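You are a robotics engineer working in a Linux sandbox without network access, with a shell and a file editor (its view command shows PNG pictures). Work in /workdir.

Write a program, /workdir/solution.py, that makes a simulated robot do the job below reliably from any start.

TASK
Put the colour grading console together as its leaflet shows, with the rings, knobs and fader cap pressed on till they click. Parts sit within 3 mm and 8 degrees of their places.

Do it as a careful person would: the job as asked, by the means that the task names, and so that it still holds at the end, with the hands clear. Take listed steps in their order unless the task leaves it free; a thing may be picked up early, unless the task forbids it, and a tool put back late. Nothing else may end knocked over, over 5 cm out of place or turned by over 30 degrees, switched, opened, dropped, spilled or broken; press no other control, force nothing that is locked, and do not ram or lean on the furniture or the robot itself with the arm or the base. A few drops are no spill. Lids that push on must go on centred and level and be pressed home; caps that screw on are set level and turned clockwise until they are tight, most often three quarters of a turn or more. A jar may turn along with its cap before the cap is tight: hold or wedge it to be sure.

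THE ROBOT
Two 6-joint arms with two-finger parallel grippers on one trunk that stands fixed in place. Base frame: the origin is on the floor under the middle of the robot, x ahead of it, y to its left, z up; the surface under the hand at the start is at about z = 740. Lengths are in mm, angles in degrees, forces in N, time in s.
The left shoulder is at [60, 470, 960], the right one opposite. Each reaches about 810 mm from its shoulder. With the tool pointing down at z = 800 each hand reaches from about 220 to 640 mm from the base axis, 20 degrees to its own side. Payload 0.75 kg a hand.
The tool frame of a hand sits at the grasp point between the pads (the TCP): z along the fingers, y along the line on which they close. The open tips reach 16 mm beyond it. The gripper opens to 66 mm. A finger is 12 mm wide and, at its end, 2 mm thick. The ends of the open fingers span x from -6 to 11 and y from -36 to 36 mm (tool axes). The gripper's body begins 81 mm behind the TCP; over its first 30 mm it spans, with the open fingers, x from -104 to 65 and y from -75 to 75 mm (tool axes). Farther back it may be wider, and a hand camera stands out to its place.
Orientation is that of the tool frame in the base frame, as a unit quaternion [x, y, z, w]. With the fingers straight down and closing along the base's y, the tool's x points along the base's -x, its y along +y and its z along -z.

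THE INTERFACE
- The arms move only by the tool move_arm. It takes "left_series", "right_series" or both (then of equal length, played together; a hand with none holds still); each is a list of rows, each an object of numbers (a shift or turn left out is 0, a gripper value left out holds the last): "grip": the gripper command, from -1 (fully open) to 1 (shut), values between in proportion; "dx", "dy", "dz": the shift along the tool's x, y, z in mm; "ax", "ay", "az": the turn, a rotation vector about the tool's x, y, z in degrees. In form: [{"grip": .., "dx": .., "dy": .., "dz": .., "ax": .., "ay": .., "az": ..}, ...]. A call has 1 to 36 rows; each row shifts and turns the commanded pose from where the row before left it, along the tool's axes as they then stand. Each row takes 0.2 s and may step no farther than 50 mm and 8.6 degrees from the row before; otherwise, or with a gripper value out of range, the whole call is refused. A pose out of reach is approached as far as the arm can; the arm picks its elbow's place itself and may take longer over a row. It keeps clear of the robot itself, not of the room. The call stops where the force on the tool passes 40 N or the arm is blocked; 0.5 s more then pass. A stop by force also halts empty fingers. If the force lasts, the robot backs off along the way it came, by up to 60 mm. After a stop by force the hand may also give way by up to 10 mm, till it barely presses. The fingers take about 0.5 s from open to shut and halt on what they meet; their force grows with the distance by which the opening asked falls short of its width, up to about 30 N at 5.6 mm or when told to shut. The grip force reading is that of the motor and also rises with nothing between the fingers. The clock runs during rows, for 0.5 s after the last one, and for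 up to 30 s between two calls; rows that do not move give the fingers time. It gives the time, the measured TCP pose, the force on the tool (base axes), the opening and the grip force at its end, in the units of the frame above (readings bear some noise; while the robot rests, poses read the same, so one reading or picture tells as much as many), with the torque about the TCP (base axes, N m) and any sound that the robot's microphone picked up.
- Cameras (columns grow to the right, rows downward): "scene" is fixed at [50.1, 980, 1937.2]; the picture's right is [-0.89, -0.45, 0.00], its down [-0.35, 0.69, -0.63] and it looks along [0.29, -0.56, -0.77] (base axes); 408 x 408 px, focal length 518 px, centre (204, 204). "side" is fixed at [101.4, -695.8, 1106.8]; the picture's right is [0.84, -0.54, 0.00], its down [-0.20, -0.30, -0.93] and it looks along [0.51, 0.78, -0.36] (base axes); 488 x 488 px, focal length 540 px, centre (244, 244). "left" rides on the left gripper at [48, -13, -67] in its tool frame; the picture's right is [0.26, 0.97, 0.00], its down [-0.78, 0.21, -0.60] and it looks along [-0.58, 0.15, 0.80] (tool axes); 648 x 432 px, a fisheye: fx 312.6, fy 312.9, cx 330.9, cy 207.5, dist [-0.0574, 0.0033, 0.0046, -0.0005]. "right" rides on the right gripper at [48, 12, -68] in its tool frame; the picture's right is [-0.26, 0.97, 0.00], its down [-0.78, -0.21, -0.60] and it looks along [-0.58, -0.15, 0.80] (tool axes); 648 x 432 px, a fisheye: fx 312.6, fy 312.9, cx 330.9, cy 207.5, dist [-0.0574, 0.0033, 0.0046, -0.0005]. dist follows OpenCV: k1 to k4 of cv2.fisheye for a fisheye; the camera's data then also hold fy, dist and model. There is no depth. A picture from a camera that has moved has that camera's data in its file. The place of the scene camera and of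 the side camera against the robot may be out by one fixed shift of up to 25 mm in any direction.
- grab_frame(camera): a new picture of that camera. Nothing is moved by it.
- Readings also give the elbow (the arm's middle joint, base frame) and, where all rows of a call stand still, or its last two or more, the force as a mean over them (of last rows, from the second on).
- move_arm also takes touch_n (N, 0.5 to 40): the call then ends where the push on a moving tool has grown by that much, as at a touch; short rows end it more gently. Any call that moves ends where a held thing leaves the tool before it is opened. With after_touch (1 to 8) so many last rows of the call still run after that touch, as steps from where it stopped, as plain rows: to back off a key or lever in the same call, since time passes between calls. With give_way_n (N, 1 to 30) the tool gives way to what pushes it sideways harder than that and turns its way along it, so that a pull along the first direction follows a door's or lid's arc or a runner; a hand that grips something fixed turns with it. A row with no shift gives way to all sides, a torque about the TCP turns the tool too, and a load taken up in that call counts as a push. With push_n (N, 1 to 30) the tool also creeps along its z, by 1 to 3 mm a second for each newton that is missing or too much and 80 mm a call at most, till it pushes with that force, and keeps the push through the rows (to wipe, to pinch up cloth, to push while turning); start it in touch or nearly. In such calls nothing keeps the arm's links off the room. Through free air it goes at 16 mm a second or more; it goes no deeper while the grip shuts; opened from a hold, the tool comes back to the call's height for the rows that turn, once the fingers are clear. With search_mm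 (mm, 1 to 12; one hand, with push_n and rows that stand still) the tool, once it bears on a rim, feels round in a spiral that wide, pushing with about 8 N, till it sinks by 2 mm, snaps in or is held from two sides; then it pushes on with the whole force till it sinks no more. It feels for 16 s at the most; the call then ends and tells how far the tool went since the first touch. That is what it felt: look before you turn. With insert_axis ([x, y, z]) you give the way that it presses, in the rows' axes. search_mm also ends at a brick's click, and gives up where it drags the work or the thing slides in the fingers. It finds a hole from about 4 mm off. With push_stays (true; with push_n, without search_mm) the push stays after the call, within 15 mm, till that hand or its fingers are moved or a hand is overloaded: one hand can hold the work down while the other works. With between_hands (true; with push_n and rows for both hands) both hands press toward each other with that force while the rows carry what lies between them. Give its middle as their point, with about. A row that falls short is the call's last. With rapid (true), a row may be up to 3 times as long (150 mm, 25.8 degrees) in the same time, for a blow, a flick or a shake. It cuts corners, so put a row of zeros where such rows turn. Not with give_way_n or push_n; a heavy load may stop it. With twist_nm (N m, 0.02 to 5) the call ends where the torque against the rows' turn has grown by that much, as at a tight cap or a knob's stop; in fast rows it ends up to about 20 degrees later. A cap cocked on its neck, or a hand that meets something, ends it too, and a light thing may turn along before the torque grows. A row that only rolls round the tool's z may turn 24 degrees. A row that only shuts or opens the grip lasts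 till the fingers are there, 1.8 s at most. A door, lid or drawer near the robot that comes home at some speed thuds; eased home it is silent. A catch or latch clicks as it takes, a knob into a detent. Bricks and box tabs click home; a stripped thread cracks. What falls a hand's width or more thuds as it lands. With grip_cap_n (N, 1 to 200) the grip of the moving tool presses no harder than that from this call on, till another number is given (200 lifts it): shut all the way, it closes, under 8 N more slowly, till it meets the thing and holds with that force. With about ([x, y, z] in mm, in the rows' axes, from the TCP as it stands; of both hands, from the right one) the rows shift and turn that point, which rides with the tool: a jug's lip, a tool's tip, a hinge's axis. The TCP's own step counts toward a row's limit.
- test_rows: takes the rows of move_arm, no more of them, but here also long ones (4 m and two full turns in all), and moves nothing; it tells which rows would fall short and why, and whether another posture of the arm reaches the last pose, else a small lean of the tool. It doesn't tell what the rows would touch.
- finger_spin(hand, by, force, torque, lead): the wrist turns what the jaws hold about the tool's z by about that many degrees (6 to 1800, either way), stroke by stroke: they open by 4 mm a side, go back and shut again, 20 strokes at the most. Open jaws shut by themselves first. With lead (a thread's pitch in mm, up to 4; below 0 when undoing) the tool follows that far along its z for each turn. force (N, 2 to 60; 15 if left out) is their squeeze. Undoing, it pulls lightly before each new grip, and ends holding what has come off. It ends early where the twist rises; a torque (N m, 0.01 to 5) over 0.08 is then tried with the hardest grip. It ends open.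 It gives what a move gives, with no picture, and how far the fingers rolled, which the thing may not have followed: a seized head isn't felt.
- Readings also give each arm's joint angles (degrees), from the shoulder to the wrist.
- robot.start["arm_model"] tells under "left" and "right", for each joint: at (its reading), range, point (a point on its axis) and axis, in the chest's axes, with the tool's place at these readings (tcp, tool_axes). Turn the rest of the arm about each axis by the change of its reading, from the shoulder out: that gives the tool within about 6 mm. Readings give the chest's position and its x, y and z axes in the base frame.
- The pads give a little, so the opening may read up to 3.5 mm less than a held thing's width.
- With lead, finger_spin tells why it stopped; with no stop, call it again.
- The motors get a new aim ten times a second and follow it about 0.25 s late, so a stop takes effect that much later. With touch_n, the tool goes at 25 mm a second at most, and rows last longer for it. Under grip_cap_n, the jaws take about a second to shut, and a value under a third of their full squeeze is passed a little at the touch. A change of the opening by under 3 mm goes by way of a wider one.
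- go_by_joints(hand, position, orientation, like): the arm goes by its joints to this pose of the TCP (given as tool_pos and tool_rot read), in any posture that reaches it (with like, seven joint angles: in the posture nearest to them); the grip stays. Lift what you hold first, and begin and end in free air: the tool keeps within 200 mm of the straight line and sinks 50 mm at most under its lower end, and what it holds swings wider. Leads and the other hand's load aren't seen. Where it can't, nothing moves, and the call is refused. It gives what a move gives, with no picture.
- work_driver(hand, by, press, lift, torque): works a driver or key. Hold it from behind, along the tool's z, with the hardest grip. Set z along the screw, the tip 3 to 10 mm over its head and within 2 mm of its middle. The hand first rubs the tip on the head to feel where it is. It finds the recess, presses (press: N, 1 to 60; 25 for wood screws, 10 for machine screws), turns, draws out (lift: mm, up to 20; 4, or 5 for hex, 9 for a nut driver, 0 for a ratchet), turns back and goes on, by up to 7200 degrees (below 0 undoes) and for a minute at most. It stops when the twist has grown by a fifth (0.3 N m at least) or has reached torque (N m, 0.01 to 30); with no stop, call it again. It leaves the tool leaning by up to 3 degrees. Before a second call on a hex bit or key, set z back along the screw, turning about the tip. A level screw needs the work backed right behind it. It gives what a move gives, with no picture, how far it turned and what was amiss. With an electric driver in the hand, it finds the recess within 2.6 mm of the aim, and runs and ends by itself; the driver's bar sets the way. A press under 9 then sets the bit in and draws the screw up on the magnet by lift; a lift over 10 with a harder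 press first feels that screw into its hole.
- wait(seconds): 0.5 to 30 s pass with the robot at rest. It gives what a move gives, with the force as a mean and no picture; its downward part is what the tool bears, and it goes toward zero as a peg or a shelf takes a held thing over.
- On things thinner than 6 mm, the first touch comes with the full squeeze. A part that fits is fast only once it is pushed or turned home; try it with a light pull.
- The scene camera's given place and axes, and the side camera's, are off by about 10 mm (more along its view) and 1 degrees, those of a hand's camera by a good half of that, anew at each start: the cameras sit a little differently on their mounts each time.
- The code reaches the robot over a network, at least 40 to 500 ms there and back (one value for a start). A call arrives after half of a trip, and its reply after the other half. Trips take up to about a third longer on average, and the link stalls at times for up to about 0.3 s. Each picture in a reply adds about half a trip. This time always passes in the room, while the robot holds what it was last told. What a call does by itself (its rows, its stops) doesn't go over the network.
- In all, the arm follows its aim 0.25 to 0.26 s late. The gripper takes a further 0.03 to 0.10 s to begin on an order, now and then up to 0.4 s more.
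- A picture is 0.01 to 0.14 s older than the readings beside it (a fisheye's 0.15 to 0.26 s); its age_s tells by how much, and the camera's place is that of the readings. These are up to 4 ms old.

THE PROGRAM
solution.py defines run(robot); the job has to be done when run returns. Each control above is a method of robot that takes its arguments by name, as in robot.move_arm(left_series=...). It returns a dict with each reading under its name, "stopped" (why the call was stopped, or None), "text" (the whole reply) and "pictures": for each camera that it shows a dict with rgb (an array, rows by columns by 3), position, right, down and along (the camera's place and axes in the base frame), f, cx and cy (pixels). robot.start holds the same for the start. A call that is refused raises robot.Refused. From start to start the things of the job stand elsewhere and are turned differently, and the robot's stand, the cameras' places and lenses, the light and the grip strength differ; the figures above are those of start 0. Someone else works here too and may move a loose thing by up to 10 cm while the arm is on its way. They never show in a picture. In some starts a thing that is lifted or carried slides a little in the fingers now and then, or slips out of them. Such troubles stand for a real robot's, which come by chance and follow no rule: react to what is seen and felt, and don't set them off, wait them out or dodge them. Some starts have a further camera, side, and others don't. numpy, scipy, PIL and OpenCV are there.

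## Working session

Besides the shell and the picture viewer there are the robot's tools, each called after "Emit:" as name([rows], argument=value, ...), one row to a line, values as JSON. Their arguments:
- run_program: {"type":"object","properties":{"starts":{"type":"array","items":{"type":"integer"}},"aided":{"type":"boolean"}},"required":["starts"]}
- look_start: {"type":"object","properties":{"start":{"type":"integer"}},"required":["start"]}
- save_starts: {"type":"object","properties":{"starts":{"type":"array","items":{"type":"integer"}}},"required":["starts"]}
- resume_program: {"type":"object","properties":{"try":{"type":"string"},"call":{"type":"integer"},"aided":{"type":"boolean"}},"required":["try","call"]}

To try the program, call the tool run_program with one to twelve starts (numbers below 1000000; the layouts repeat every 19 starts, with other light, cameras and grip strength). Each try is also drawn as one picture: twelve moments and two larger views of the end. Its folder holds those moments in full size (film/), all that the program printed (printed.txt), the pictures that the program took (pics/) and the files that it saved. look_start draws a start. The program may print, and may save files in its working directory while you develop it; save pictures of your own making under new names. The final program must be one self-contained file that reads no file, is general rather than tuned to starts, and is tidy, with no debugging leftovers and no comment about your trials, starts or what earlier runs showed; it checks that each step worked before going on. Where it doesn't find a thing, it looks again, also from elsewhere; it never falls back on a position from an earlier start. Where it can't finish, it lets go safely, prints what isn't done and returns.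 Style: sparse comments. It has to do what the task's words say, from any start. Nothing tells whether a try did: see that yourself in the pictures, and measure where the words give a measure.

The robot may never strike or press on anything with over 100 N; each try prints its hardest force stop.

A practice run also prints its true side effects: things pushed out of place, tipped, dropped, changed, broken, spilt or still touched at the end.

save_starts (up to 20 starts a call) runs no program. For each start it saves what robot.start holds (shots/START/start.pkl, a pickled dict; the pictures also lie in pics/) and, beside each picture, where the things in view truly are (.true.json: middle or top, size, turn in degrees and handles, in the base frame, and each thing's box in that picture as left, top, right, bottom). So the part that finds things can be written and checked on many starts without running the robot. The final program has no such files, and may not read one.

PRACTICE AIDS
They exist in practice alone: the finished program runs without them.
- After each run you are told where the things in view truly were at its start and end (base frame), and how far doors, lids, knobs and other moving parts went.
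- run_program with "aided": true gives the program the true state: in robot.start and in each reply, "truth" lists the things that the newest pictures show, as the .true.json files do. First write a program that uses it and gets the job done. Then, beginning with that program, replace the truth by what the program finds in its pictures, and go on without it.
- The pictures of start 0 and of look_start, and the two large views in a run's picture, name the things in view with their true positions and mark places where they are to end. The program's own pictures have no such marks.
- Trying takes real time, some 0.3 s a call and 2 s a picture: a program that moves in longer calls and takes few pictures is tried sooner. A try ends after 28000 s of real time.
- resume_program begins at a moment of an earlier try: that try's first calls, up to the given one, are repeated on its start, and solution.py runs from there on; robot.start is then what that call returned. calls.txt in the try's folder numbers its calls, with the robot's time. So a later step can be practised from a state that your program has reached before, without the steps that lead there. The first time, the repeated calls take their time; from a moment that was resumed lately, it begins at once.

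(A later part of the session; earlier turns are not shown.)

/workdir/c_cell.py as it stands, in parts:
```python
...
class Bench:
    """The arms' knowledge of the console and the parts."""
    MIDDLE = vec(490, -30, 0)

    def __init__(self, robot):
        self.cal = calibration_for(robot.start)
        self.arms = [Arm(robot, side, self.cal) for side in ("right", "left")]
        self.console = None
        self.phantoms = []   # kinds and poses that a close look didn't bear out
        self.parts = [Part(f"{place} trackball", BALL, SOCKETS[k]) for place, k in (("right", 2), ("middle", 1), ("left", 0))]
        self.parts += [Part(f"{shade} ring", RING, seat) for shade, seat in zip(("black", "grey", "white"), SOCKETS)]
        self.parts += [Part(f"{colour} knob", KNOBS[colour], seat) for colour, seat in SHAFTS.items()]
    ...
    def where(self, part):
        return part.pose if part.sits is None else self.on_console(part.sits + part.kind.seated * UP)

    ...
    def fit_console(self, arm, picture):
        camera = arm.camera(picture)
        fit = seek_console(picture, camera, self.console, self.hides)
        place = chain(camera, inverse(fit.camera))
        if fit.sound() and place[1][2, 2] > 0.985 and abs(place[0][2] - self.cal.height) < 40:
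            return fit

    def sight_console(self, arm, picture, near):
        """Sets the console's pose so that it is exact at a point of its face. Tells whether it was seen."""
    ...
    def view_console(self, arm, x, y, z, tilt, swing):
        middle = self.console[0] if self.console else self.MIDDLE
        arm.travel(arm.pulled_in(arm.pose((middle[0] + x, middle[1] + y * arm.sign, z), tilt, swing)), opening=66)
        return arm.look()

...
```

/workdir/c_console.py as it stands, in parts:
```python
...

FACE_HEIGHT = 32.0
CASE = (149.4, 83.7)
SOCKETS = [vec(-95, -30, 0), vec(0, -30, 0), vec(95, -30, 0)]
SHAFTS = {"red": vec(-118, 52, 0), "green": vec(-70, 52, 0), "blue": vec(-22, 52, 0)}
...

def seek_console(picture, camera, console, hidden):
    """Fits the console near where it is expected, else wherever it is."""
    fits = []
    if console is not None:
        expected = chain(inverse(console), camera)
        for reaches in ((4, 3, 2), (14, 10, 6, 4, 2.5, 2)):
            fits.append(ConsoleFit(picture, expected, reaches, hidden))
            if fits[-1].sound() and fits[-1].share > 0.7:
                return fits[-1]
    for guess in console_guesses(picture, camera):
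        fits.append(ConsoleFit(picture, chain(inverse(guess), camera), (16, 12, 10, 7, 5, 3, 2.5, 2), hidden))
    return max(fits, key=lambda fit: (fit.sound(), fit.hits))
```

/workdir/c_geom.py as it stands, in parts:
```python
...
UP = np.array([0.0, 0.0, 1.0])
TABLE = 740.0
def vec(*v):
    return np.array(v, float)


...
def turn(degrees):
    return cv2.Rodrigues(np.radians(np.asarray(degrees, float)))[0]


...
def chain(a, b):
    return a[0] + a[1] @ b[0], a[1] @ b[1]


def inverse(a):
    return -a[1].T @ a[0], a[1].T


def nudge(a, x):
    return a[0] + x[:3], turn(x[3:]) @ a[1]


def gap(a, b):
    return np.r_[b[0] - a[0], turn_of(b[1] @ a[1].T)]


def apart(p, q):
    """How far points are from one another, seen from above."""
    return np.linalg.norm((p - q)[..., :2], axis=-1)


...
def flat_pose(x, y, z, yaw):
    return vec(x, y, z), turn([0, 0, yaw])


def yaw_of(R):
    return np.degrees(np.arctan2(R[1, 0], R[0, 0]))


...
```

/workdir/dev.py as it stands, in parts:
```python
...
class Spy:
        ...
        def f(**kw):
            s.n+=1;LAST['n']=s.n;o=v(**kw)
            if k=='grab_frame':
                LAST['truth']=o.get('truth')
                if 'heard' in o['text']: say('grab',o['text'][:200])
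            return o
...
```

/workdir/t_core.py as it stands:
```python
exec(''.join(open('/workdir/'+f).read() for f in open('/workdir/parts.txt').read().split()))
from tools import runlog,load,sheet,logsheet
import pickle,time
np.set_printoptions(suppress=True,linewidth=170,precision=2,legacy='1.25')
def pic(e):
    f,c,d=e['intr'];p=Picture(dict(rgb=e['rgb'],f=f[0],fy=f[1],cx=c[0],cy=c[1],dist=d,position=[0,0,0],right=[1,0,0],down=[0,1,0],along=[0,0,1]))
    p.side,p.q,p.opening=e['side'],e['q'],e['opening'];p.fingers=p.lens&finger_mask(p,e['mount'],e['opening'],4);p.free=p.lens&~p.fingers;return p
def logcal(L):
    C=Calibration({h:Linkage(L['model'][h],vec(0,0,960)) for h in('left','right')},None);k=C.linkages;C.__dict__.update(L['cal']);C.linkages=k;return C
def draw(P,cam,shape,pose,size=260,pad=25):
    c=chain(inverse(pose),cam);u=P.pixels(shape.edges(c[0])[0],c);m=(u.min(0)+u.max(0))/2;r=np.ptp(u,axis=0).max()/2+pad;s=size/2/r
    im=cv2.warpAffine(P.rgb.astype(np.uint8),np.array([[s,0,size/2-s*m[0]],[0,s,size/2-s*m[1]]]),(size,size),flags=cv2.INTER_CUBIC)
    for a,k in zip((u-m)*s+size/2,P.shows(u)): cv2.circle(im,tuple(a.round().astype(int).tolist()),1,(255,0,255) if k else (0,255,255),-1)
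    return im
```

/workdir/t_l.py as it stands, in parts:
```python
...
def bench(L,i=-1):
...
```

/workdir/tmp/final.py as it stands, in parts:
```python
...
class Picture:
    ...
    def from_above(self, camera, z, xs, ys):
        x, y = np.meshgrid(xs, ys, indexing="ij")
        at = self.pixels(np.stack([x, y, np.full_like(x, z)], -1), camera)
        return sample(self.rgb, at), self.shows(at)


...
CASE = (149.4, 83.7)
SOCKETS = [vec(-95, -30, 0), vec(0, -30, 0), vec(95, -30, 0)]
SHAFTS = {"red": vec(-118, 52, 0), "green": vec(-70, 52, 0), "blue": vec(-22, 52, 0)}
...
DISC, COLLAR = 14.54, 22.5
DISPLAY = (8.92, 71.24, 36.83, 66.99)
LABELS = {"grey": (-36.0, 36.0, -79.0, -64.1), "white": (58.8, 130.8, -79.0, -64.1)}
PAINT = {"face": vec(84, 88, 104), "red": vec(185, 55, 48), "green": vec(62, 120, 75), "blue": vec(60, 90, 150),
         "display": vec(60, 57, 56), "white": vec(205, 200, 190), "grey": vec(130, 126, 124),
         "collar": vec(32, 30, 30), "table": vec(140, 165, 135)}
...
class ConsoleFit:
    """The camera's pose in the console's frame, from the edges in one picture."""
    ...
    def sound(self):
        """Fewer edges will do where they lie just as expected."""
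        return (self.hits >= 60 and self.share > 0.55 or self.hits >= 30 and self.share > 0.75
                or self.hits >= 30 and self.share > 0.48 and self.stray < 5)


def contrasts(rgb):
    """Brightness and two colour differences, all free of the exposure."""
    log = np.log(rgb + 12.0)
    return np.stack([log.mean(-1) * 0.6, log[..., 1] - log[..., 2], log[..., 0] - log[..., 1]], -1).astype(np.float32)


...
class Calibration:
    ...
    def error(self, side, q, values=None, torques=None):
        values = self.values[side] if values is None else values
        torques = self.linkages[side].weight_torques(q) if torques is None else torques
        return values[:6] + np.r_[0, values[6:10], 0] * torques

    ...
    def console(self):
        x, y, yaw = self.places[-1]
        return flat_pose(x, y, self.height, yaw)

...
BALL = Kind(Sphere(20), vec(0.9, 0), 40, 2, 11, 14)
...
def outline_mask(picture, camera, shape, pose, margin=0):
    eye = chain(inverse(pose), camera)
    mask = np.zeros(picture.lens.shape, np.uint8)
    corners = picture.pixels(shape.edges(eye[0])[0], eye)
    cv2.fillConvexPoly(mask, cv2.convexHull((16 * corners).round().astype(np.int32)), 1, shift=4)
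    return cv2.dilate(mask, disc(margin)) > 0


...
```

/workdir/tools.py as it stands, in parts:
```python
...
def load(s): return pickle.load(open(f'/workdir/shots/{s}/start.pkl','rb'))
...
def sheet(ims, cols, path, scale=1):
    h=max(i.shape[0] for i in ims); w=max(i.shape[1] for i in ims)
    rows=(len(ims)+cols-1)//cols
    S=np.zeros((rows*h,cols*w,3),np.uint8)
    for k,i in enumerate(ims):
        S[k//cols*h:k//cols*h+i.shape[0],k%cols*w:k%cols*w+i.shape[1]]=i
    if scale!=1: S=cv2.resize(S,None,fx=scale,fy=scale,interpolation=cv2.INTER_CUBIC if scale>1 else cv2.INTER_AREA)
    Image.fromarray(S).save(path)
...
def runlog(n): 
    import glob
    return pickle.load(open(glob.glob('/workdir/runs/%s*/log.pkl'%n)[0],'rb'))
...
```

View /workdir/tmp/a.png

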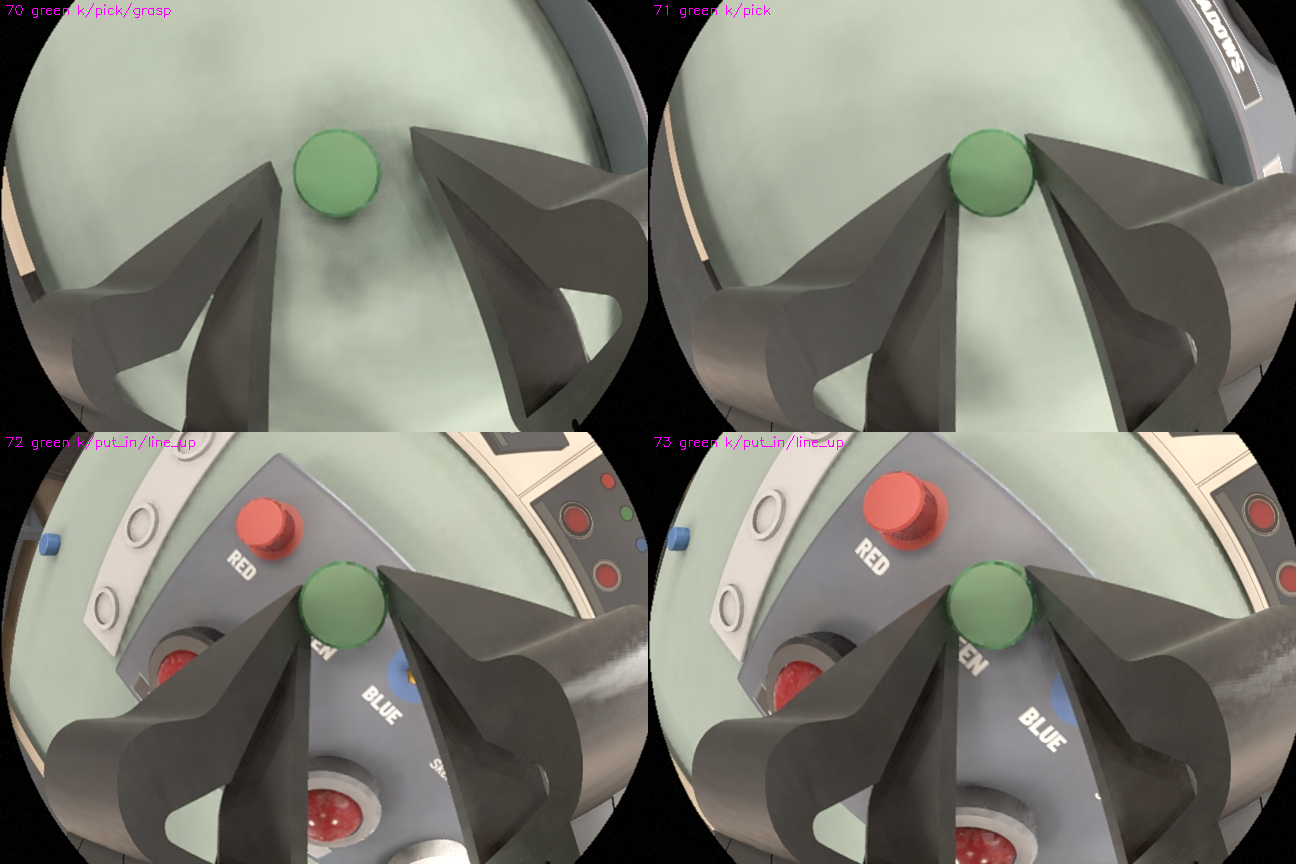

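View /workdir/runs/020_start141/film.png

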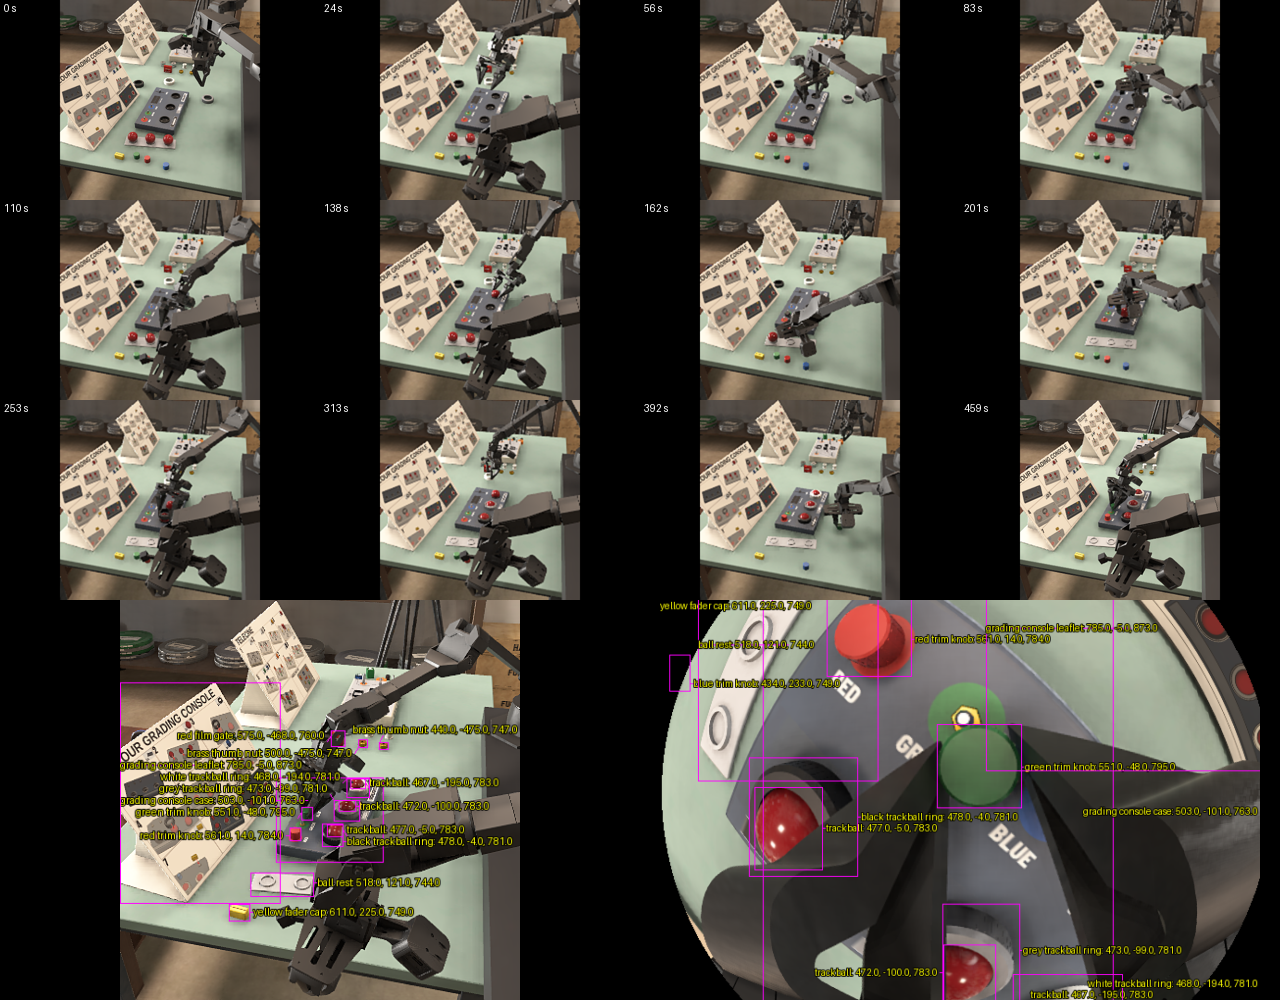

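```bash
cd /workdir && for f in runs/01[3456]*/out.txt runs/020*/out.txt; do awk -v f=${f:5:12} '/== install/{p=$4" "$5} /went since/{w=$0; sub(/.*touch: /,"",w); sub(/ at \[.*/,"",w); sub(/\|.*op/,"op",w)} /seat error/ && /False/ && p !~ /trackball/ {s=$0; sub(/.*seat error/,"",s); print f,$1,p,w,s}' $f; done | sed -E 's/ +/ /g; s/_start/\//' | cut -c1-120; grep -c "seat error.*True" runs/01[3456]*/out.txt runs/020*/out.txt | awk -F: '{s+=$2} END{print s" clicks"}'; sed -n 1,40p c_find.py
```

```text
013/11/ 426 green knob [-3.2, 2.0, -12.6] op 21.0 [ 1.3 -1.6 0.3] False
013/8/o 274 grey ring [-0.9, -1.3, -1.9] op 56.0 [-0.1 -0.6 -1.1] False
013/9/o 335 red knob [0.2, -0.1, -10.4] op 20.3 [ 1.7 -1.7 0.2] False
014/102 526 green knob [1.6, 1.9, -8.8] op 20.8 [3.3 2.3 1.4] False
014/103 445 green knob [1.1, 2.0, -7.2] op 20.9 [3.7 4.7 3.3] False
014/103 462 green knob [-0.3, 2.6, -11.1] op 20.6 [3. 4.1 0.2] False
014/105 416 red knob [1.6, 2.9, -12.9] op 20.0 [4. 0.3 0.5] False
014/105 430 red knob [2.4, 1.3, -11.0] op 20.3 [3.6 0.7 1. ] False
014/105 453 red knob [2.7, 2.4, -10.6] op 20.3 [ 2.9 -0.6 1.3] False
014/106 438 blue knob [0.1, 0.1, -8.4] op 20.7 [0.8 1.1 1.5] False
014/108 627 fader cap [0.6, -0.1, -10.5] op 33.1 [ 1.5 1.1 -1.4] False
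014/109 436 green knob [0.8, 0.4, -11.0] op 20.9 [ 2.1 2. -1.4] False
014/110 568 green knob [-0.3, -0.1, -10.1] op 20.4 [1.3 1.2 0.8] False
014/111 556 blue knob [0.0, -0.3, -10.4] op 20.4 [-0.1 1.3 0.1] False
015/113 423 green knob [1.5, 1.6, -7.5] op 20.8 [1.9 3.1 2.7] False
015/116 396 red knob [0.3, -0.2, -10.7] op 20.4 [ 1.6 -1.3 -0.4] False
015/116 485 green knob [0.3, 0.1, -10.2] op 20.2 [ 0.5 1.5 -1.1] False
015/118 456 blue knob [1.4, 2.8, -7.4] op 20.4 [3.4 3.7 3.4] False
015/123 510 green knob [-1.4, -1.1, -9.1] op 20.7 [2.4 3.6 2.7] False
015/124 620 green knob [0.7, 0.9, -9.7] op 20.7 [1.9 2.5 0.2] False
015/129 497 blue knob [-0.3, -0.7, -10.7] op 20.2 [0.6 1. 0.2] False
016/132 549 blue knob [0.5, -0.3, -10.9] op 20.8 [ 1.6 1.9 -1.2] False
016/135 478 green knob [0.9, 2.0, -7.6] op 20.5 [2.6 3.5 2.8] False
016/140 908 green knob [0.1, 1.4, -8.3] op 20.9 [2.2 1.7 2.7] False
020/141 436 green knob [2.5, 3.6, -8.0] op 20.5 [3.9 5. 1.5] False
020/143 628 green knob [-0.1, 0.5, -9.5] op 20.6 [ 0.5 2.4 -0.7] False
020/145 347 red knob [-0.5, -1.0, -10.4] op 20.9 [ 0.8 -1.5 1.1] False
020/150 370 red knob [-0.1, -0.7, -10.7] op 20.8 [ 1.4 -1.3 -0.1] False
020/150 451 green knob [0.8, -0.1, -10.6] op 20.3 [ 1.4 1.6 -0.8] False
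304 clicks
class Kind:
    """What a part looks like and how it is held. `tint` is log red/green and log green/blue."""

    def __init__(self, shape, tint, width, pinch, seated, meets):
        self.shape, self.tint, self.width = shape, tint, width
        self.pinch = pinch      # height in the part's frame at which the pads cross its axis
        self.seated = seated    # its height over the face when it is home
        self.meets = meets      # and where it first touches


TABLE_TINT = vec(-0.12, 0.06)
BALL = Kind(Sphere(20), vec(0.9, 0), 40, 2, 11, 14)
RING = Kind(round_shape(28.55, 18, 2.1, 19.2), None, 57, 11.5, 0, 8)
KNOBS = {colour: Kind(round_shape(11, 19, 1.2), tint, 22, 11.5, 1.5, POST_HEIGHT) for colour, tint in
         (("red", vec(0.85, 0.06)), ("green", vec(-0.46, 0.33)), ("blue", vec(-0.38, -0.4)))}
CAP = Kind(box_shape(17, 8, 19, 1), vec(0.03, 0.6), 16, 11.5, 1.5, POST_HEIGHT)


def likeness(picture, kind):
    """An image that is 1 where it has the part's colour and 0 on the table. The fingers serve as grey."""
    if kind.tint is None:
        return None
    log = np.log(cv2.GaussianBlur(picture.rgb, (0, 0), 0.7) + 8)
    tint = log[..., :2] - log[..., 1:]
    grey = picture.fingers & (picture.rgb.min(2) > 40) & (picture.rgb.max(2) < 235)
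    own, seen = kind.tint - TABLE_TINT, tint - TABLE_TINT - (np.median(tint[grey][::7], axis=0) if grey.any() else 0)
    return ((seen @ own - 0.6 * abs(seen @ vec(own[1], -own[0]))) / (own @ own)).astype(np.float32)


def outline_mask(picture, camera, shape, pose, margin=0):
    eye = chain(inverse(pose), camera)
    mask = np.zeros(picture.lens.shape, np.uint8)
    corners = picture.pixels(shape.edges(eye[0])[0], eye)
    cv2.fillConvexPoly(mask, cv2.convexHull((16 * corners).round().astype(np.int32)), 1, shift=4)
    return cv2.dilate(mask, disc(margin)) > 0


def likely_spots(picture, camera, kind, z, guide):
    """Where such a part may stand at height z, best first."""
    cell, shape = 1.5, kind.shape
```

```bash
cd /workdir && python -c "
from tools import *
L=runlog('020_start144')['log']
print([(i,e['tag']) for i,e in enumerate(L) if 'shift' in e['tag']])
L=runlog('020_start146')['log']
print([(i,e['tag']) for i,e in enumerate(L) if 'shift' in e['tag']])
ims=[runlog('020_start148')['log'][i]['rgb'] for i in (62,63)]+[e['rgb'] for r in ('144','146') for e in runlog('020_start'+r)['log'] if 'shift' in e['tag']]
sheet(ims,2,'tmp/a.png',.8)"
```

```text
[(64, 'shift_console')]
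[(67, 'shift_console')]
```

View /workdir/tmp/a.png

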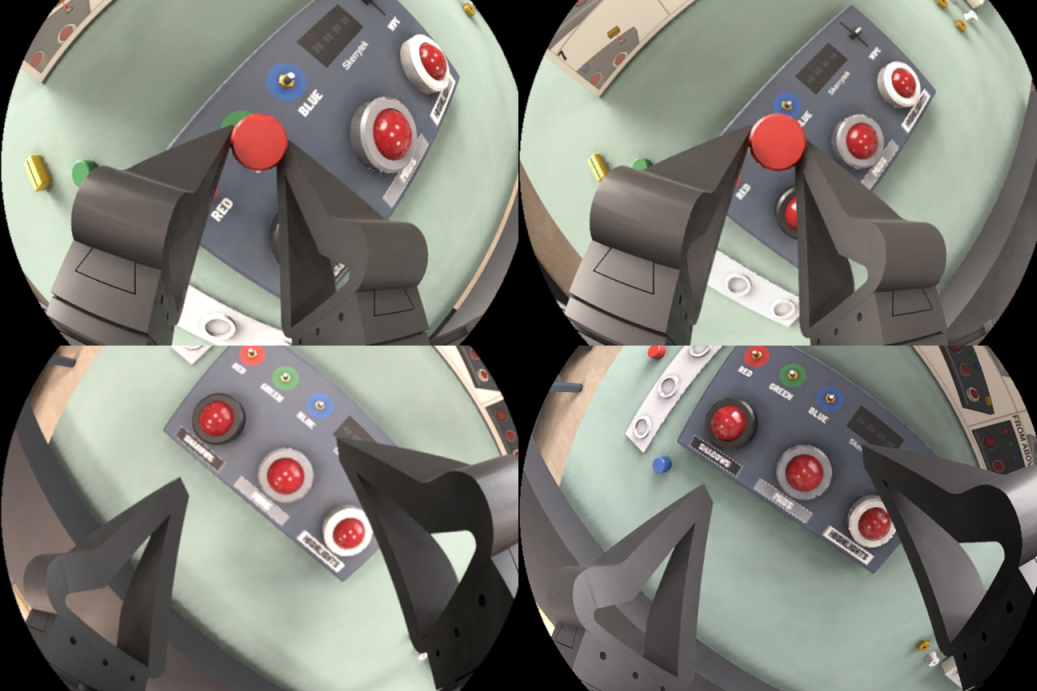

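```bash
cd /workdir && cat > t_g.py <<'E'
# benchmark: re-finding a displaced console
from t_l import *
import sys,os
def cases():
    if os.path.exists('tmp/gcases.pkl'): return pickle.load(open('tmp/gcases.pkl','rb'))
    out=[];rng=np.random.default_rng(1)
    for d in sorted(glob.glob('runs/016*')+glob.glob('runs/020*')):
        if d[-3:] in('148','151','143','144','146','147'): continue
        L=pickle.load(open(d+'/log.pkl','rb'))
        for i,e in enumerate(L['log']):
            if 'console1' in e and gap(e['console'],e['console1']).any() and rng.random()<.3 and e['sits']:
                out.append((d[5:],i,dict(log=[e],cal=L['cal'],model=L['model'])))
    pickle.dump(out,open('tmp/gcases.pkl','wb'));return out
def run_cases(step=1,show=False):
    rng=np.random.default_rng(0);res={};t0=time.process_time();bad=[]
    for name,i,L in cases()[::step]:
        e=L['log'][0];B=bench(L,0);P=pic(e);ref=e['console1']
        if e['part'] and 'held' in e:
            k=[p for p in B.parts if p.name==e['part']][0].kind;P.free=P.free&~outline_mask(P,e['mount'],k.shape,e['held'],5)
        a=rng.uniform(0,6.28);r=rng.uniform(30,100);B.console=nudge(ref,vec(r*np.cos(a),r*np.sin(a),0,0,0,rng.uniform(-20,20)))
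        arm=[x for x in B.arms if x.side==e['side']][0];arm.camera=lambda p:e['camera']
        ok=B.sight_console(arm,P,np.zeros(3));g=gap(ref,B.console)
        st='miss' if not ok else 'ok' if np.linalg.norm(g[:2])<6 and abs(g[5])<3 else 'WRONG'
        low=e['camera'][0][2]-ref[0][2]
        key=(min(len(e['sits']),9)//3*3,'low' if low<135 else 'mid' if low<170 else 'high');res.setdefault(key,[]).append(st)
        if st!='ok': bad.append((name,i,st))
    for k in sorted(res): print(k,'%d/%d'%(res[k].count('ok'),len(res[k])),'WRONG'*res[k].count('WRONG'),end=' | ')
    n=sum(map(len,res.values()));print('\ntotal %d/%d'%(sum(v.count('ok') for v in res.values()),n),'%.2fs each'%((time.process_time()-t0)/n));return bad
if __name__=='__main__': run_cases(int(sys.argv[1]))
E
timeout 560 python t_g.py 2; cat c_pic.py | sed -n 1,70p
```

```text
(0, 'low') 10/10  | (0, 'mid') 13/14 WRONG | (3, 'high') 0/8  | (3, 'low') 10/15  | (3, 'mid') 8/13  | (6, 'low') 5/14  | (6, 'mid') 8/13  | (9, 'high') 2/3  | (9, 'low') 2/3  | (9, 'mid') 2/6  | 
total 60/99 4.38s each
# ---------------------------------------------------------------- pictures

class Picture:
    """A fisheye picture; `free` marks the pixels that the fingers don't hide."""

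    def __init__(self, data):
        self.rgb = np.asarray(data["rgb"])[..., :3].astype(np.float32)
        self.focal = vec(data["f"], data.get("fy", data["f"]))
        self.centre = vec(data["cx"], data["cy"])
        self.dist = np.asarray(data["dist"], float)
        self.read_pose = vec(*data["position"]), square(np.stack([data["right"], data["down"], data["along"]], 1))
        rows, cols = self.rgb.shape[:2]
        v, u = np.mgrid[:rows, :cols]
        self.lens = (np.hypot(u - self.centre[0], v - self.centre[1]) < 0.98 * self.focal[0]) \
            & (u > 3) & (v > 3) & (u < cols - 4) & (v < rows - 4)
        self.free, self.fingers = self.lens, None

    def bend(self, t):
        k, s = self.dist, t * t
        return 1 + s * (k[0] + s * (k[1] + s * (k[2] + s * k[3])))

    def pixels(self, points, camera):
        p = (points - camera[0]) @ camera[1]
        r = np.hypot(p[..., 0], p[..., 1]) + 1e-9
        t = np.arctan2(r, p[..., 2])
        return p[..., :2] * (t * self.bend(np.minimum(t, 1.5)) / r)[..., None] * self.focal + self.centre

    def rays(self, pixels, camera):
        p = (np.asarray(pixels, float) - self.centre) / self.focal
        t = d = np.linalg.norm(p, axis=-1, keepdims=True) + 1e-9
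        for _ in range(8):
            t = d / self.bend(t)
        return np.concatenate([np.sin(t) * p / d, np.cos(t)], -1) @ camera[1].T

    def shows(self, pixels, mask=None):
        mask = self.free if mask is None else mask
        at = np.clip(np.round(pixels), 0, [mask.shape[1] - 1, mask.shape[0] - 1]).astype(int)
        return mask[at[..., 1], at[..., 0]]

    def normals(self, points, along, outward, camera):
        """Pixels of outline points, and the outline's outward normals in the picture."""
        at = self.pixels(points, camera)
        t = unit(self.pixels(points + 0.05 * along, camera) - at)
        n = np.stack([t[:, 1], -t[:, 0]], 1)
        side = ((self.pixels(points + 0.05 * outward, camera) - at) * n).sum(1)
        return at, n * np.where(side < 0, -1.0, 1.0)[:, None]

    def from_above(self, camera, z, xs, ys):
        x, y = np.meshgrid(xs, ys, indexing="ij")
        at = self.pixels(np.stack([x, y, np.full_like(x, z)], -1), camera)
        return sample(self.rgb, at), self.shows(at)


def disc(radius):
    return cv2.getStructuringElement(cv2.MORPH_ELLIPSE, (2 * radius + 1,) * 2)


def sample(image, at):
    at = at.astype(np.float32)
    return cv2.remap(image, at[..., 0], at[..., 1], cv2.INTER_LINEAR, borderMode=cv2.BORDER_REPLICATE)


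def find_edges(image, at, normals, reach, contrast=None, least=8.0):
    """The nearest strong edge along each normal, to a fraction of a pixel.

    `contrast` is the expected colour inside less that outside; without it any step counts.
    """
    s = np.arange(-reach - 2, reach + 2.01, 0.5)
    line = at[:, None] + s[None, :, None] * normals[:, None]
    across = 1.5 * normals[:, None, ::-1] * [1, -1]
```

```bash
cd /workdir && cat > t_g2.py <<'E'
import t_g,t_core,sys
from t_g import *
cv2.setNumThreads(1)
G=t_core.__dict__
OPT={}
def console_guesses(picture, camera, console, balls, count=4):
    cell = 4.0
    xs, ys = (np.arange(-330, 330, cell) + c for c in console[0][:2])
    views, seen = zip(*(picture.from_above(camera, console[0][2] + z, xs, ys) for z in (0, OPT['z'])))
    view, seen = contrasts(np.array(views)), np.array(seen, np.float32)
    side = np.arange(-50, 51) * cell
    grid = np.stack(np.meshgrid(side, side, indexing="ij"), -1)
    guesses = []
    def match(a, b):
        return sum(cv2.filter2D(a, -1, b, borderType=cv2.BORDER_CONSTANT) for a, b in zip(a, b))
    for yaw in yaw_of(console[1]) + np.arange(-36, 37, 4):
        x, y = np.moveaxis(grid @ turn([0, 0, yaw])[:2, :2], -1, 0)
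        drawing = np.where(((abs(x) < CASE[0]) & (abs(y) < CASE[1]))[..., None], PAINT["face"], PAINT["table"])
        for paint, (x0, x1, y0, y1) in [("display", DISPLAY), *LABELS.items()]:
            drawing[(x > x0) & (x < x1) & (y > y0) & (y < y1)] = PAINT[paint]
        for paint, middle, radius in [(c, m, DISC) for c, m in SHAFTS.items()] + [("collar", m, COLLAR) for m in SOCKETS]:
            drawing[np.hypot(x - middle[0], y - middle[1]) < radius] = PAINT[paint]
        near=np.min([np.hypot(x-m[0],y-m[1]) for m in balls]+[x*0+999],0)
        inside = np.array([(abs(x) < CASE[0] + OPT['m']) & (abs(y) < CASE[1] + OPT['m']) & (near>OPT['r']), near<OPT['b']],np.float32)
        drawing = np.array([cv2.GaussianBlur(contrasts(drawing), (0, 0), 1.0), contrasts(drawing*0+PAINT['red'])]) * inside[..., None]
        n = match(seen, inside) + 1.0
        both, own, other = 0.0, match(seen * (view ** 2).sum(-1), inside), match(seen, (drawing ** 2).sum(-1))
        for k in range(3):
            a, b = match(seen * view[..., k], inside), match(seen, drawing[..., k])
            both = both + match(seen * view[..., k], drawing[..., k]) - a * b / n
            own, other = own - a * a / n, other - b * b / n
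        score = both / np.sqrt(np.maximum(own, 5) * np.maximum(other, 5)) * np.minimum(1, OPT['c'] * n / inside.sum())
        i, j = np.unravel_index(score.argmax(), score.shape)
        guesses.append((score[i, j], xs[i], ys[j], yaw))
    return [flat_pose(x, y, console[0][2], yaw) for _, x, y, yaw in sorted(guesses, reverse=True)[:count]]
def quick(step):
    rng=np.random.default_rng(0);E=[];t0=time.time()
    for name,i,L in cases()[::step]:
        e=L['log'][0];P=pic(e);ref=e['console1'];B=bench(L,0)
        if e['part'] and 'held' in e:
            k=[p for p in B.parts if p.name==e['part']][0].kind;P.free=P.free&~outline_mask(P,e['mount'],k.shape,e['held'],5)
        a=rng.uniform(0,6.28);r=rng.uniform(30,100);c=nudge(ref,vec(r*np.cos(a),r*np.sin(a),0,0,0,rng.uniform(-20,20)))
        g=[gap(ref,x) for x in console_guesses(P,e['camera'],c,[p.sits for p in B.parts if p.kind is BALL and p.sits is not None])]
        E.append(min(np.hypot(np.linalg.norm(x[:2]),2*x[5]) for x in g))
    E=np.array(E);print(OPT,'<6: %.2f <12: %.2f <25: %.2f'%((E<6).mean(),(E<12).mean(),(E<25).mean()),'%.2fs'%((time.time()-t0)/len(E)),flush=True)
if __name__=='__main__':
    for o in eval(sys.argv[1]):
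        OPT.update(dict(z=15,r=36,b=16,m=22,c=2.2)|o);quick(3)
E
export OMP_NUM_THREADS=1 OPENBLAS_NUM_THREADS=1
(python t_g2.py "[{},dict(z=0),dict(b=0),dict(c=3)]" > tmp/g1.txt 2>&1 &) ; python t_g2.py "[dict(r=44),dict(m=12),dict(m=35),dict(r=30)]"; sleep 5; cat tmp/g1.txt
```

```text
{'z': 15, 'r': 44, 'b': 16, 'm': 22, 'c': 2.2} <6: 0.70 <12: 0.85 <25: 0.91 1.15s
{'z': 15, 'r': 36, 'b': 16, 'm': 12, 'c': 2.2} <6: 0.71 <12: 0.83 <25: 0.88 1.01s
{'z': 15, 'r': 36, 'b': 16, 'm': 35, 'c': 2.2} <6: 0.74 <12: 0.91 <25: 0.95 1.21s
{'z': 15, 'r': 30, 'b': 16, 'm': 22, 'c': 2.2} <6: 0.70 <12: 0.86 <25: 0.91 1.10s
{'z': 15, 'r': 36, 'b': 16, 'm': 22, 'c': 2.2} <6: 0.74 <12: 0.86 <25: 0.92 1.13s
{'z': 0, 'r': 36, 'b': 16, 'm': 22, 'c': 2.2} <6: 0.44 <12: 0.82 <25: 0.86 1.00s
{'z': 15, 'r': 36, 'b': 0, 'm': 22, 'c': 2.2} <6: 0.67 <12: 0.85 <25: 0.88 1.23s
{'z': 15, 'r': 36, 'b': 16, 'm': 22, 'c': 3} <6: 0.82 <12: 0.89 <25: 0.94 1.08s
```

```bash
cd /workdir && python - <<'E'
s=open('c_console.py').read()
a=s.index('def console_guesses');b=s.index('def seek_console')
s=s[:a]+'''def console_drawing(grid, balls):
    """The look of the console's face and, as a second layer, of the balls that are in; with the area of each."""
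    x, y = grid[..., 0], grid[..., 1]
    face = np.where(((abs(x) < CASE[0]) & (abs(y) < CASE[1]))[..., None], PAINT["face"], PAINT["table"])
    for paint, (x0, x1, y0, y1) in [("display", DISPLAY), *LABELS.items()]:
        face[(x > x0) & (x < x1) & (y > y0) & (y < y1)] = PAINT[paint]
    for paint, middle, radius in [(c, m, DISC) for c, m in SHAFTS.items()] + [("collar", m, COLLAR) for m in SOCKETS]:
        face[apart(grid, middle[:2]) < radius] = PAINT[paint]
    from_ball = np.min([np.full_like(x, np.inf)] + [apart(grid, seat[:2]) for seat in balls], axis=0)
    area = np.array([(abs(x) < CASE[0] + 30) & (abs(y) < CASE[1] + 30) & (from_ball > 36), from_ball < 16], np.float32)
    layers = np.array([cv2.GaussianBlur(contrasts(face), (0, 0), 1.0), contrasts(np.zeros_like(face) + PAINT["red"])])
    return layers * area[..., None], area


def console_guesses(picture, camera, console, balls):
    """Likely poses of the console, from matching a drawing of it to the view from above."""
    def match(a, b):
        return sum(cv2.filter2D(a, -1, b, borderType=cv2.BORDER_CONSTANT) for a, b in zip(a, b) if b.any())

    cell = 4.0
    middle, turns = (console[0], yaw_of(console[1]) + np.arange(-40, 41, 4)) if console else (MIDDLE, range(0, 360, 5))
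    xs, ys = (c + np.arange(-480, 480, cell) for c in middle[:2])
    near = np.hypot(*np.meshgrid(xs - middle[0], ys - middle[1], indexing="ij")) < (170 if console else 400)
    views, seen = zip(*(picture.from_above(camera, middle[2] + z, xs, ys) for z in (0, 15)))
    view, seen = contrasts(np.array(views)), np.array(seen, np.float32)
    side = np.arange(-52, 53) * cell
    grid = np.stack(np.meshgrid(side, side, indexing="ij"), -1)
    guesses = []
    for yaw in turns:
        drawing, area = console_drawing(grid @ turn(yaw * UP)[:2, :2], balls)
        n = match(seen, area) + 1.0
        both, own, other = 0.0, match(seen * (view ** 2).sum(-1), area), match(seen, (drawing ** 2).sum(-1))
        for k in range(3):
            a, b = match(seen * view[..., k], area), match(seen, drawing[..., k])
            both = both + match(seen * view[..., k], drawing[..., k]) - a * b / n
            own, other = own - a * a / n, other - b * b / n
        score = near * both / np.sqrt(np.maximum(own, 5) * np.maximum(other, 5)) * np.minimum(1, 3 * n / area.sum())
        i, j = np.unravel_index(score.argmax(), score.shape)
        guesses.append((score[i, j], xs[i], ys[j], yaw))
    return [flat_pose(x, y, middle[2], yaw) for _, x, y, yaw in sorted(guesses, reverse=True)[:4]]


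'''+s[b:]
s=s.replace("def seek_console(picture, camera, console, hidden):","def seek_console(picture, camera, console, balls, hidden):").replace("in console_guesses(picture, camera):","in console_guesses(picture, camera, console, balls):")
s=s.replace("FACE_HEIGHT = 32.0\n","FACE_HEIGHT = 32.0\nMIDDLE = vec(490, -30, TABLE + FACE_HEIGHT)   # of the work area, where the cameras look for it first\n")
open('c_console.py','w').write(s)
s=open('c_cell.py').read()
s=s.replace('''    MIDDLE = vec(490, -30, 0)
''','').replace("self.MIDDLE","MIDDLE")
s=s.replace('''        fit = seek_console(picture, camera, self.console, self.hides)
''','''        balls = [part.sits for part in self.parts if part.kind is BALL and part.sits is not None]
        fit = seek_console(picture, camera, self.console, balls, self.hides)
''')
open('c_cell.py','w').write(s)
E
sed -i 's/^import sys,os/import sys,os;cv2.setNumThreads(1)/; s/^if __name__.*/if __name__=="__main__": print(run_cases(int(sys.argv[1]),off=int(sys.argv[2])))/; s/def run_cases(step=1,show=False)/def run_cases(step=1,off=0)/; s/cases()\[::step\]/cases()[off::step]/' t_g.py
export OMP_NUM_THREADS=1 OPENBLAS_NUM_THREADS=1
(python t_g.py 2 1 > tmp/g1.txt 2>&1 &) ; python t_g.py 2 0 | cut -c1-700; sleep 8; cat tmp/g1.txt | cut -c1-700
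```

```text
(0, 'low') 10/10  | (0, 'mid') 13/14 WRONG | (3, 'high') 7/8  | (3, 'low') 14/15  | (3, 'mid') 11/13  | (6, 'low') 13/14  | (6, 'mid') 13/13  | (9, 'high') 3/3  | (9, 'low') 2/3  | (9, 'mid') 5/6  | 
total 91/99 2.33s each
[('016_start133', 61, 'miss'), ('016_start134', 29, 'WRONG'), ('016_start138', 44, 'miss'), ('016_start138', 106, 'miss'), ('020_start142', 44, 'miss'), ('020_start145', 99, 'miss'), ('020_start150', 90, 'miss'), ('020_start152', 43, 'miss')]
```

```bash
cd /workdir && cat tmp/g1.txt | cut -c1-700; python - <<'E'
from t_g import *
C={(n,i):L for n,i,L in cases()}
ims=[]
for k in [('016_start133', 61), ('016_start134', 29), ('016_start138', 44), ('016_start138', 106), ('020_start142', 44), ('020_start152', 43)]:
    e=C[k]['log'][0];im=e['rgb'].copy();cv2.putText(im,'%s %d %s'%(*k,e['tag']),(5,14),0,.5,(255,0,255),1);ims.append(im)
sheet(ims,3,'tmp/a.png',.62)
E
```

```text
(0, 'low') 9/9  | (0, 'mid') 11/11  | (3, 'high') 4/4  | (3, 'low') 17/17  | (3, 'mid') 18/19  | (6, 'low') 10/12  | (6, 'mid') 14/14  | (9, 'high') 3/3  | (9, 'low') 1/6  | (9, 'mid') 4/4  | 
total 91/99 2.43s each
[('016_start131', 96, 'miss'), ('016_start133', 67, 'miss'), ('016_start133', 97, 'miss'), ('016_start138', 68, 'miss'), ('016_start138', 95, 'miss'), ('020_start149', 96, 'miss'), ('020_start150', 100, 'miss'), ('020_start152', 99, 'miss')]
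```

View /workdir/tmp/a.png

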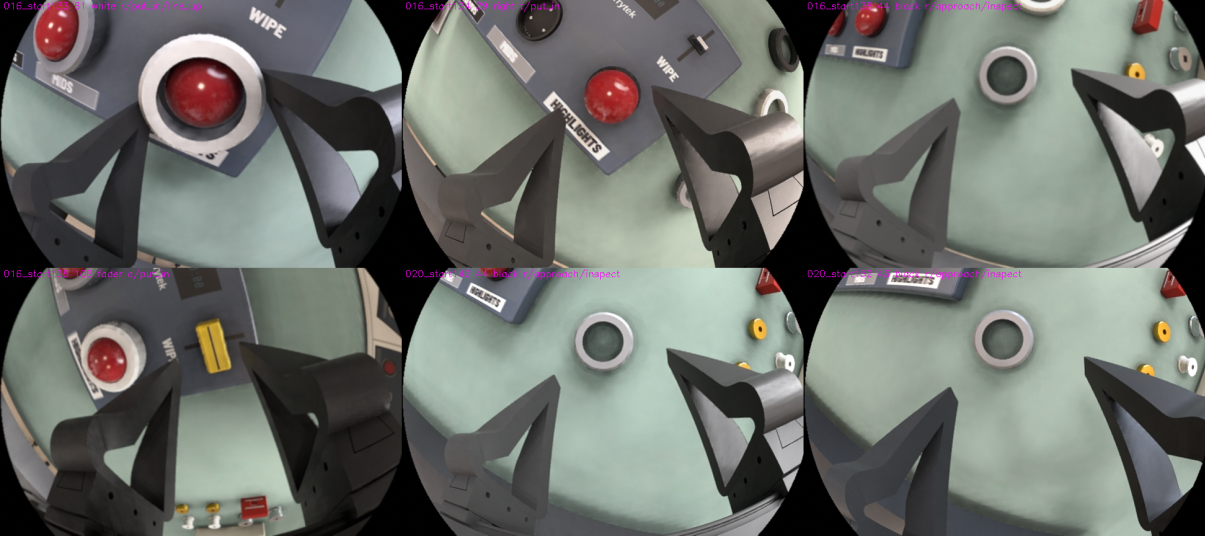

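```bash
cd /workdir && python - <<'E'
from t_g import *
import t_core
rng=np.random.default_rng(0)
for name,i,L in cases()[::2]:
    a=rng.uniform(0,6.28);r=rng.uniform(30,100);d=vec(r*np.cos(a),r*np.sin(a),0,0,0,rng.uniform(-20,20))
    if (name,i)==('016_start134',29): break
e=L['log'][0];B=bench(L,0);P=pic(e);ref=e['console1'];c=nudge(ref,d);print(d,e['sits'])
cam=e['camera']
def rep(tag,f): print(tag,f.hits,round(f.share,2),round(f.stray,1),f.sound(),gap(ref,chain(cam,inverse(f.camera))))
for reaches in ((4,3,2),(14,10,6,4,2.5,2)): rep('exp',ConsoleFit(P,chain(inverse(c),cam),reaches,B.hides))
for g in console_guesses(P,cam,c,list(e['sits'].values())): print(gap(ref,g));rep('g',ConsoleFit(P,chain(inverse(g),cam),(16,12,10,7,5,3,2.5,2),B.hides))
rep('ref',ConsoleFit(P,chain(inverse(ref),cam),(4,3,2),B.hides))
E
```

```text
[29.99 91.14  0.    0.    0.   -5.4 ] {'right trackball': array([ 95., -30.,   0.])}
exp 0 0.0 0.0 False [29.99 91.14  0.   -0.    0.   -5.4 ]
exp 88 0.96 7.5 True [15.84 94.3  -3.46 -0.27  1.53  0.25]
[-2.01 -0.86  0.    0.    0.   -1.4 ]
g 162 0.88 4.1 True [-0.01 -0.01  0.01  0.05  0.04  0.  ]
[-2.01  3.14  0.    0.    0.    2.6 ]
g 160 0.87 2.8 True [-0.01 -0.01  0.01  0.05  0.04  0.  ]
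[ 5.99 -0.86  0.    0.    0.   -5.4 ]
g 160 0.87 2.7 True [-0.01 -0.01  0.01  0.05  0.04  0.  ]
[-6.01  3.14  0.    0.    0.    6.6 ]
g 157 0.85 3.7 True [-0.01 -0.01  0.02  0.06  0.03  0.  ]
ref 158 0.86 0.2 True [-0.   -0.    0.    0.04  0.06 -0.  ]
```

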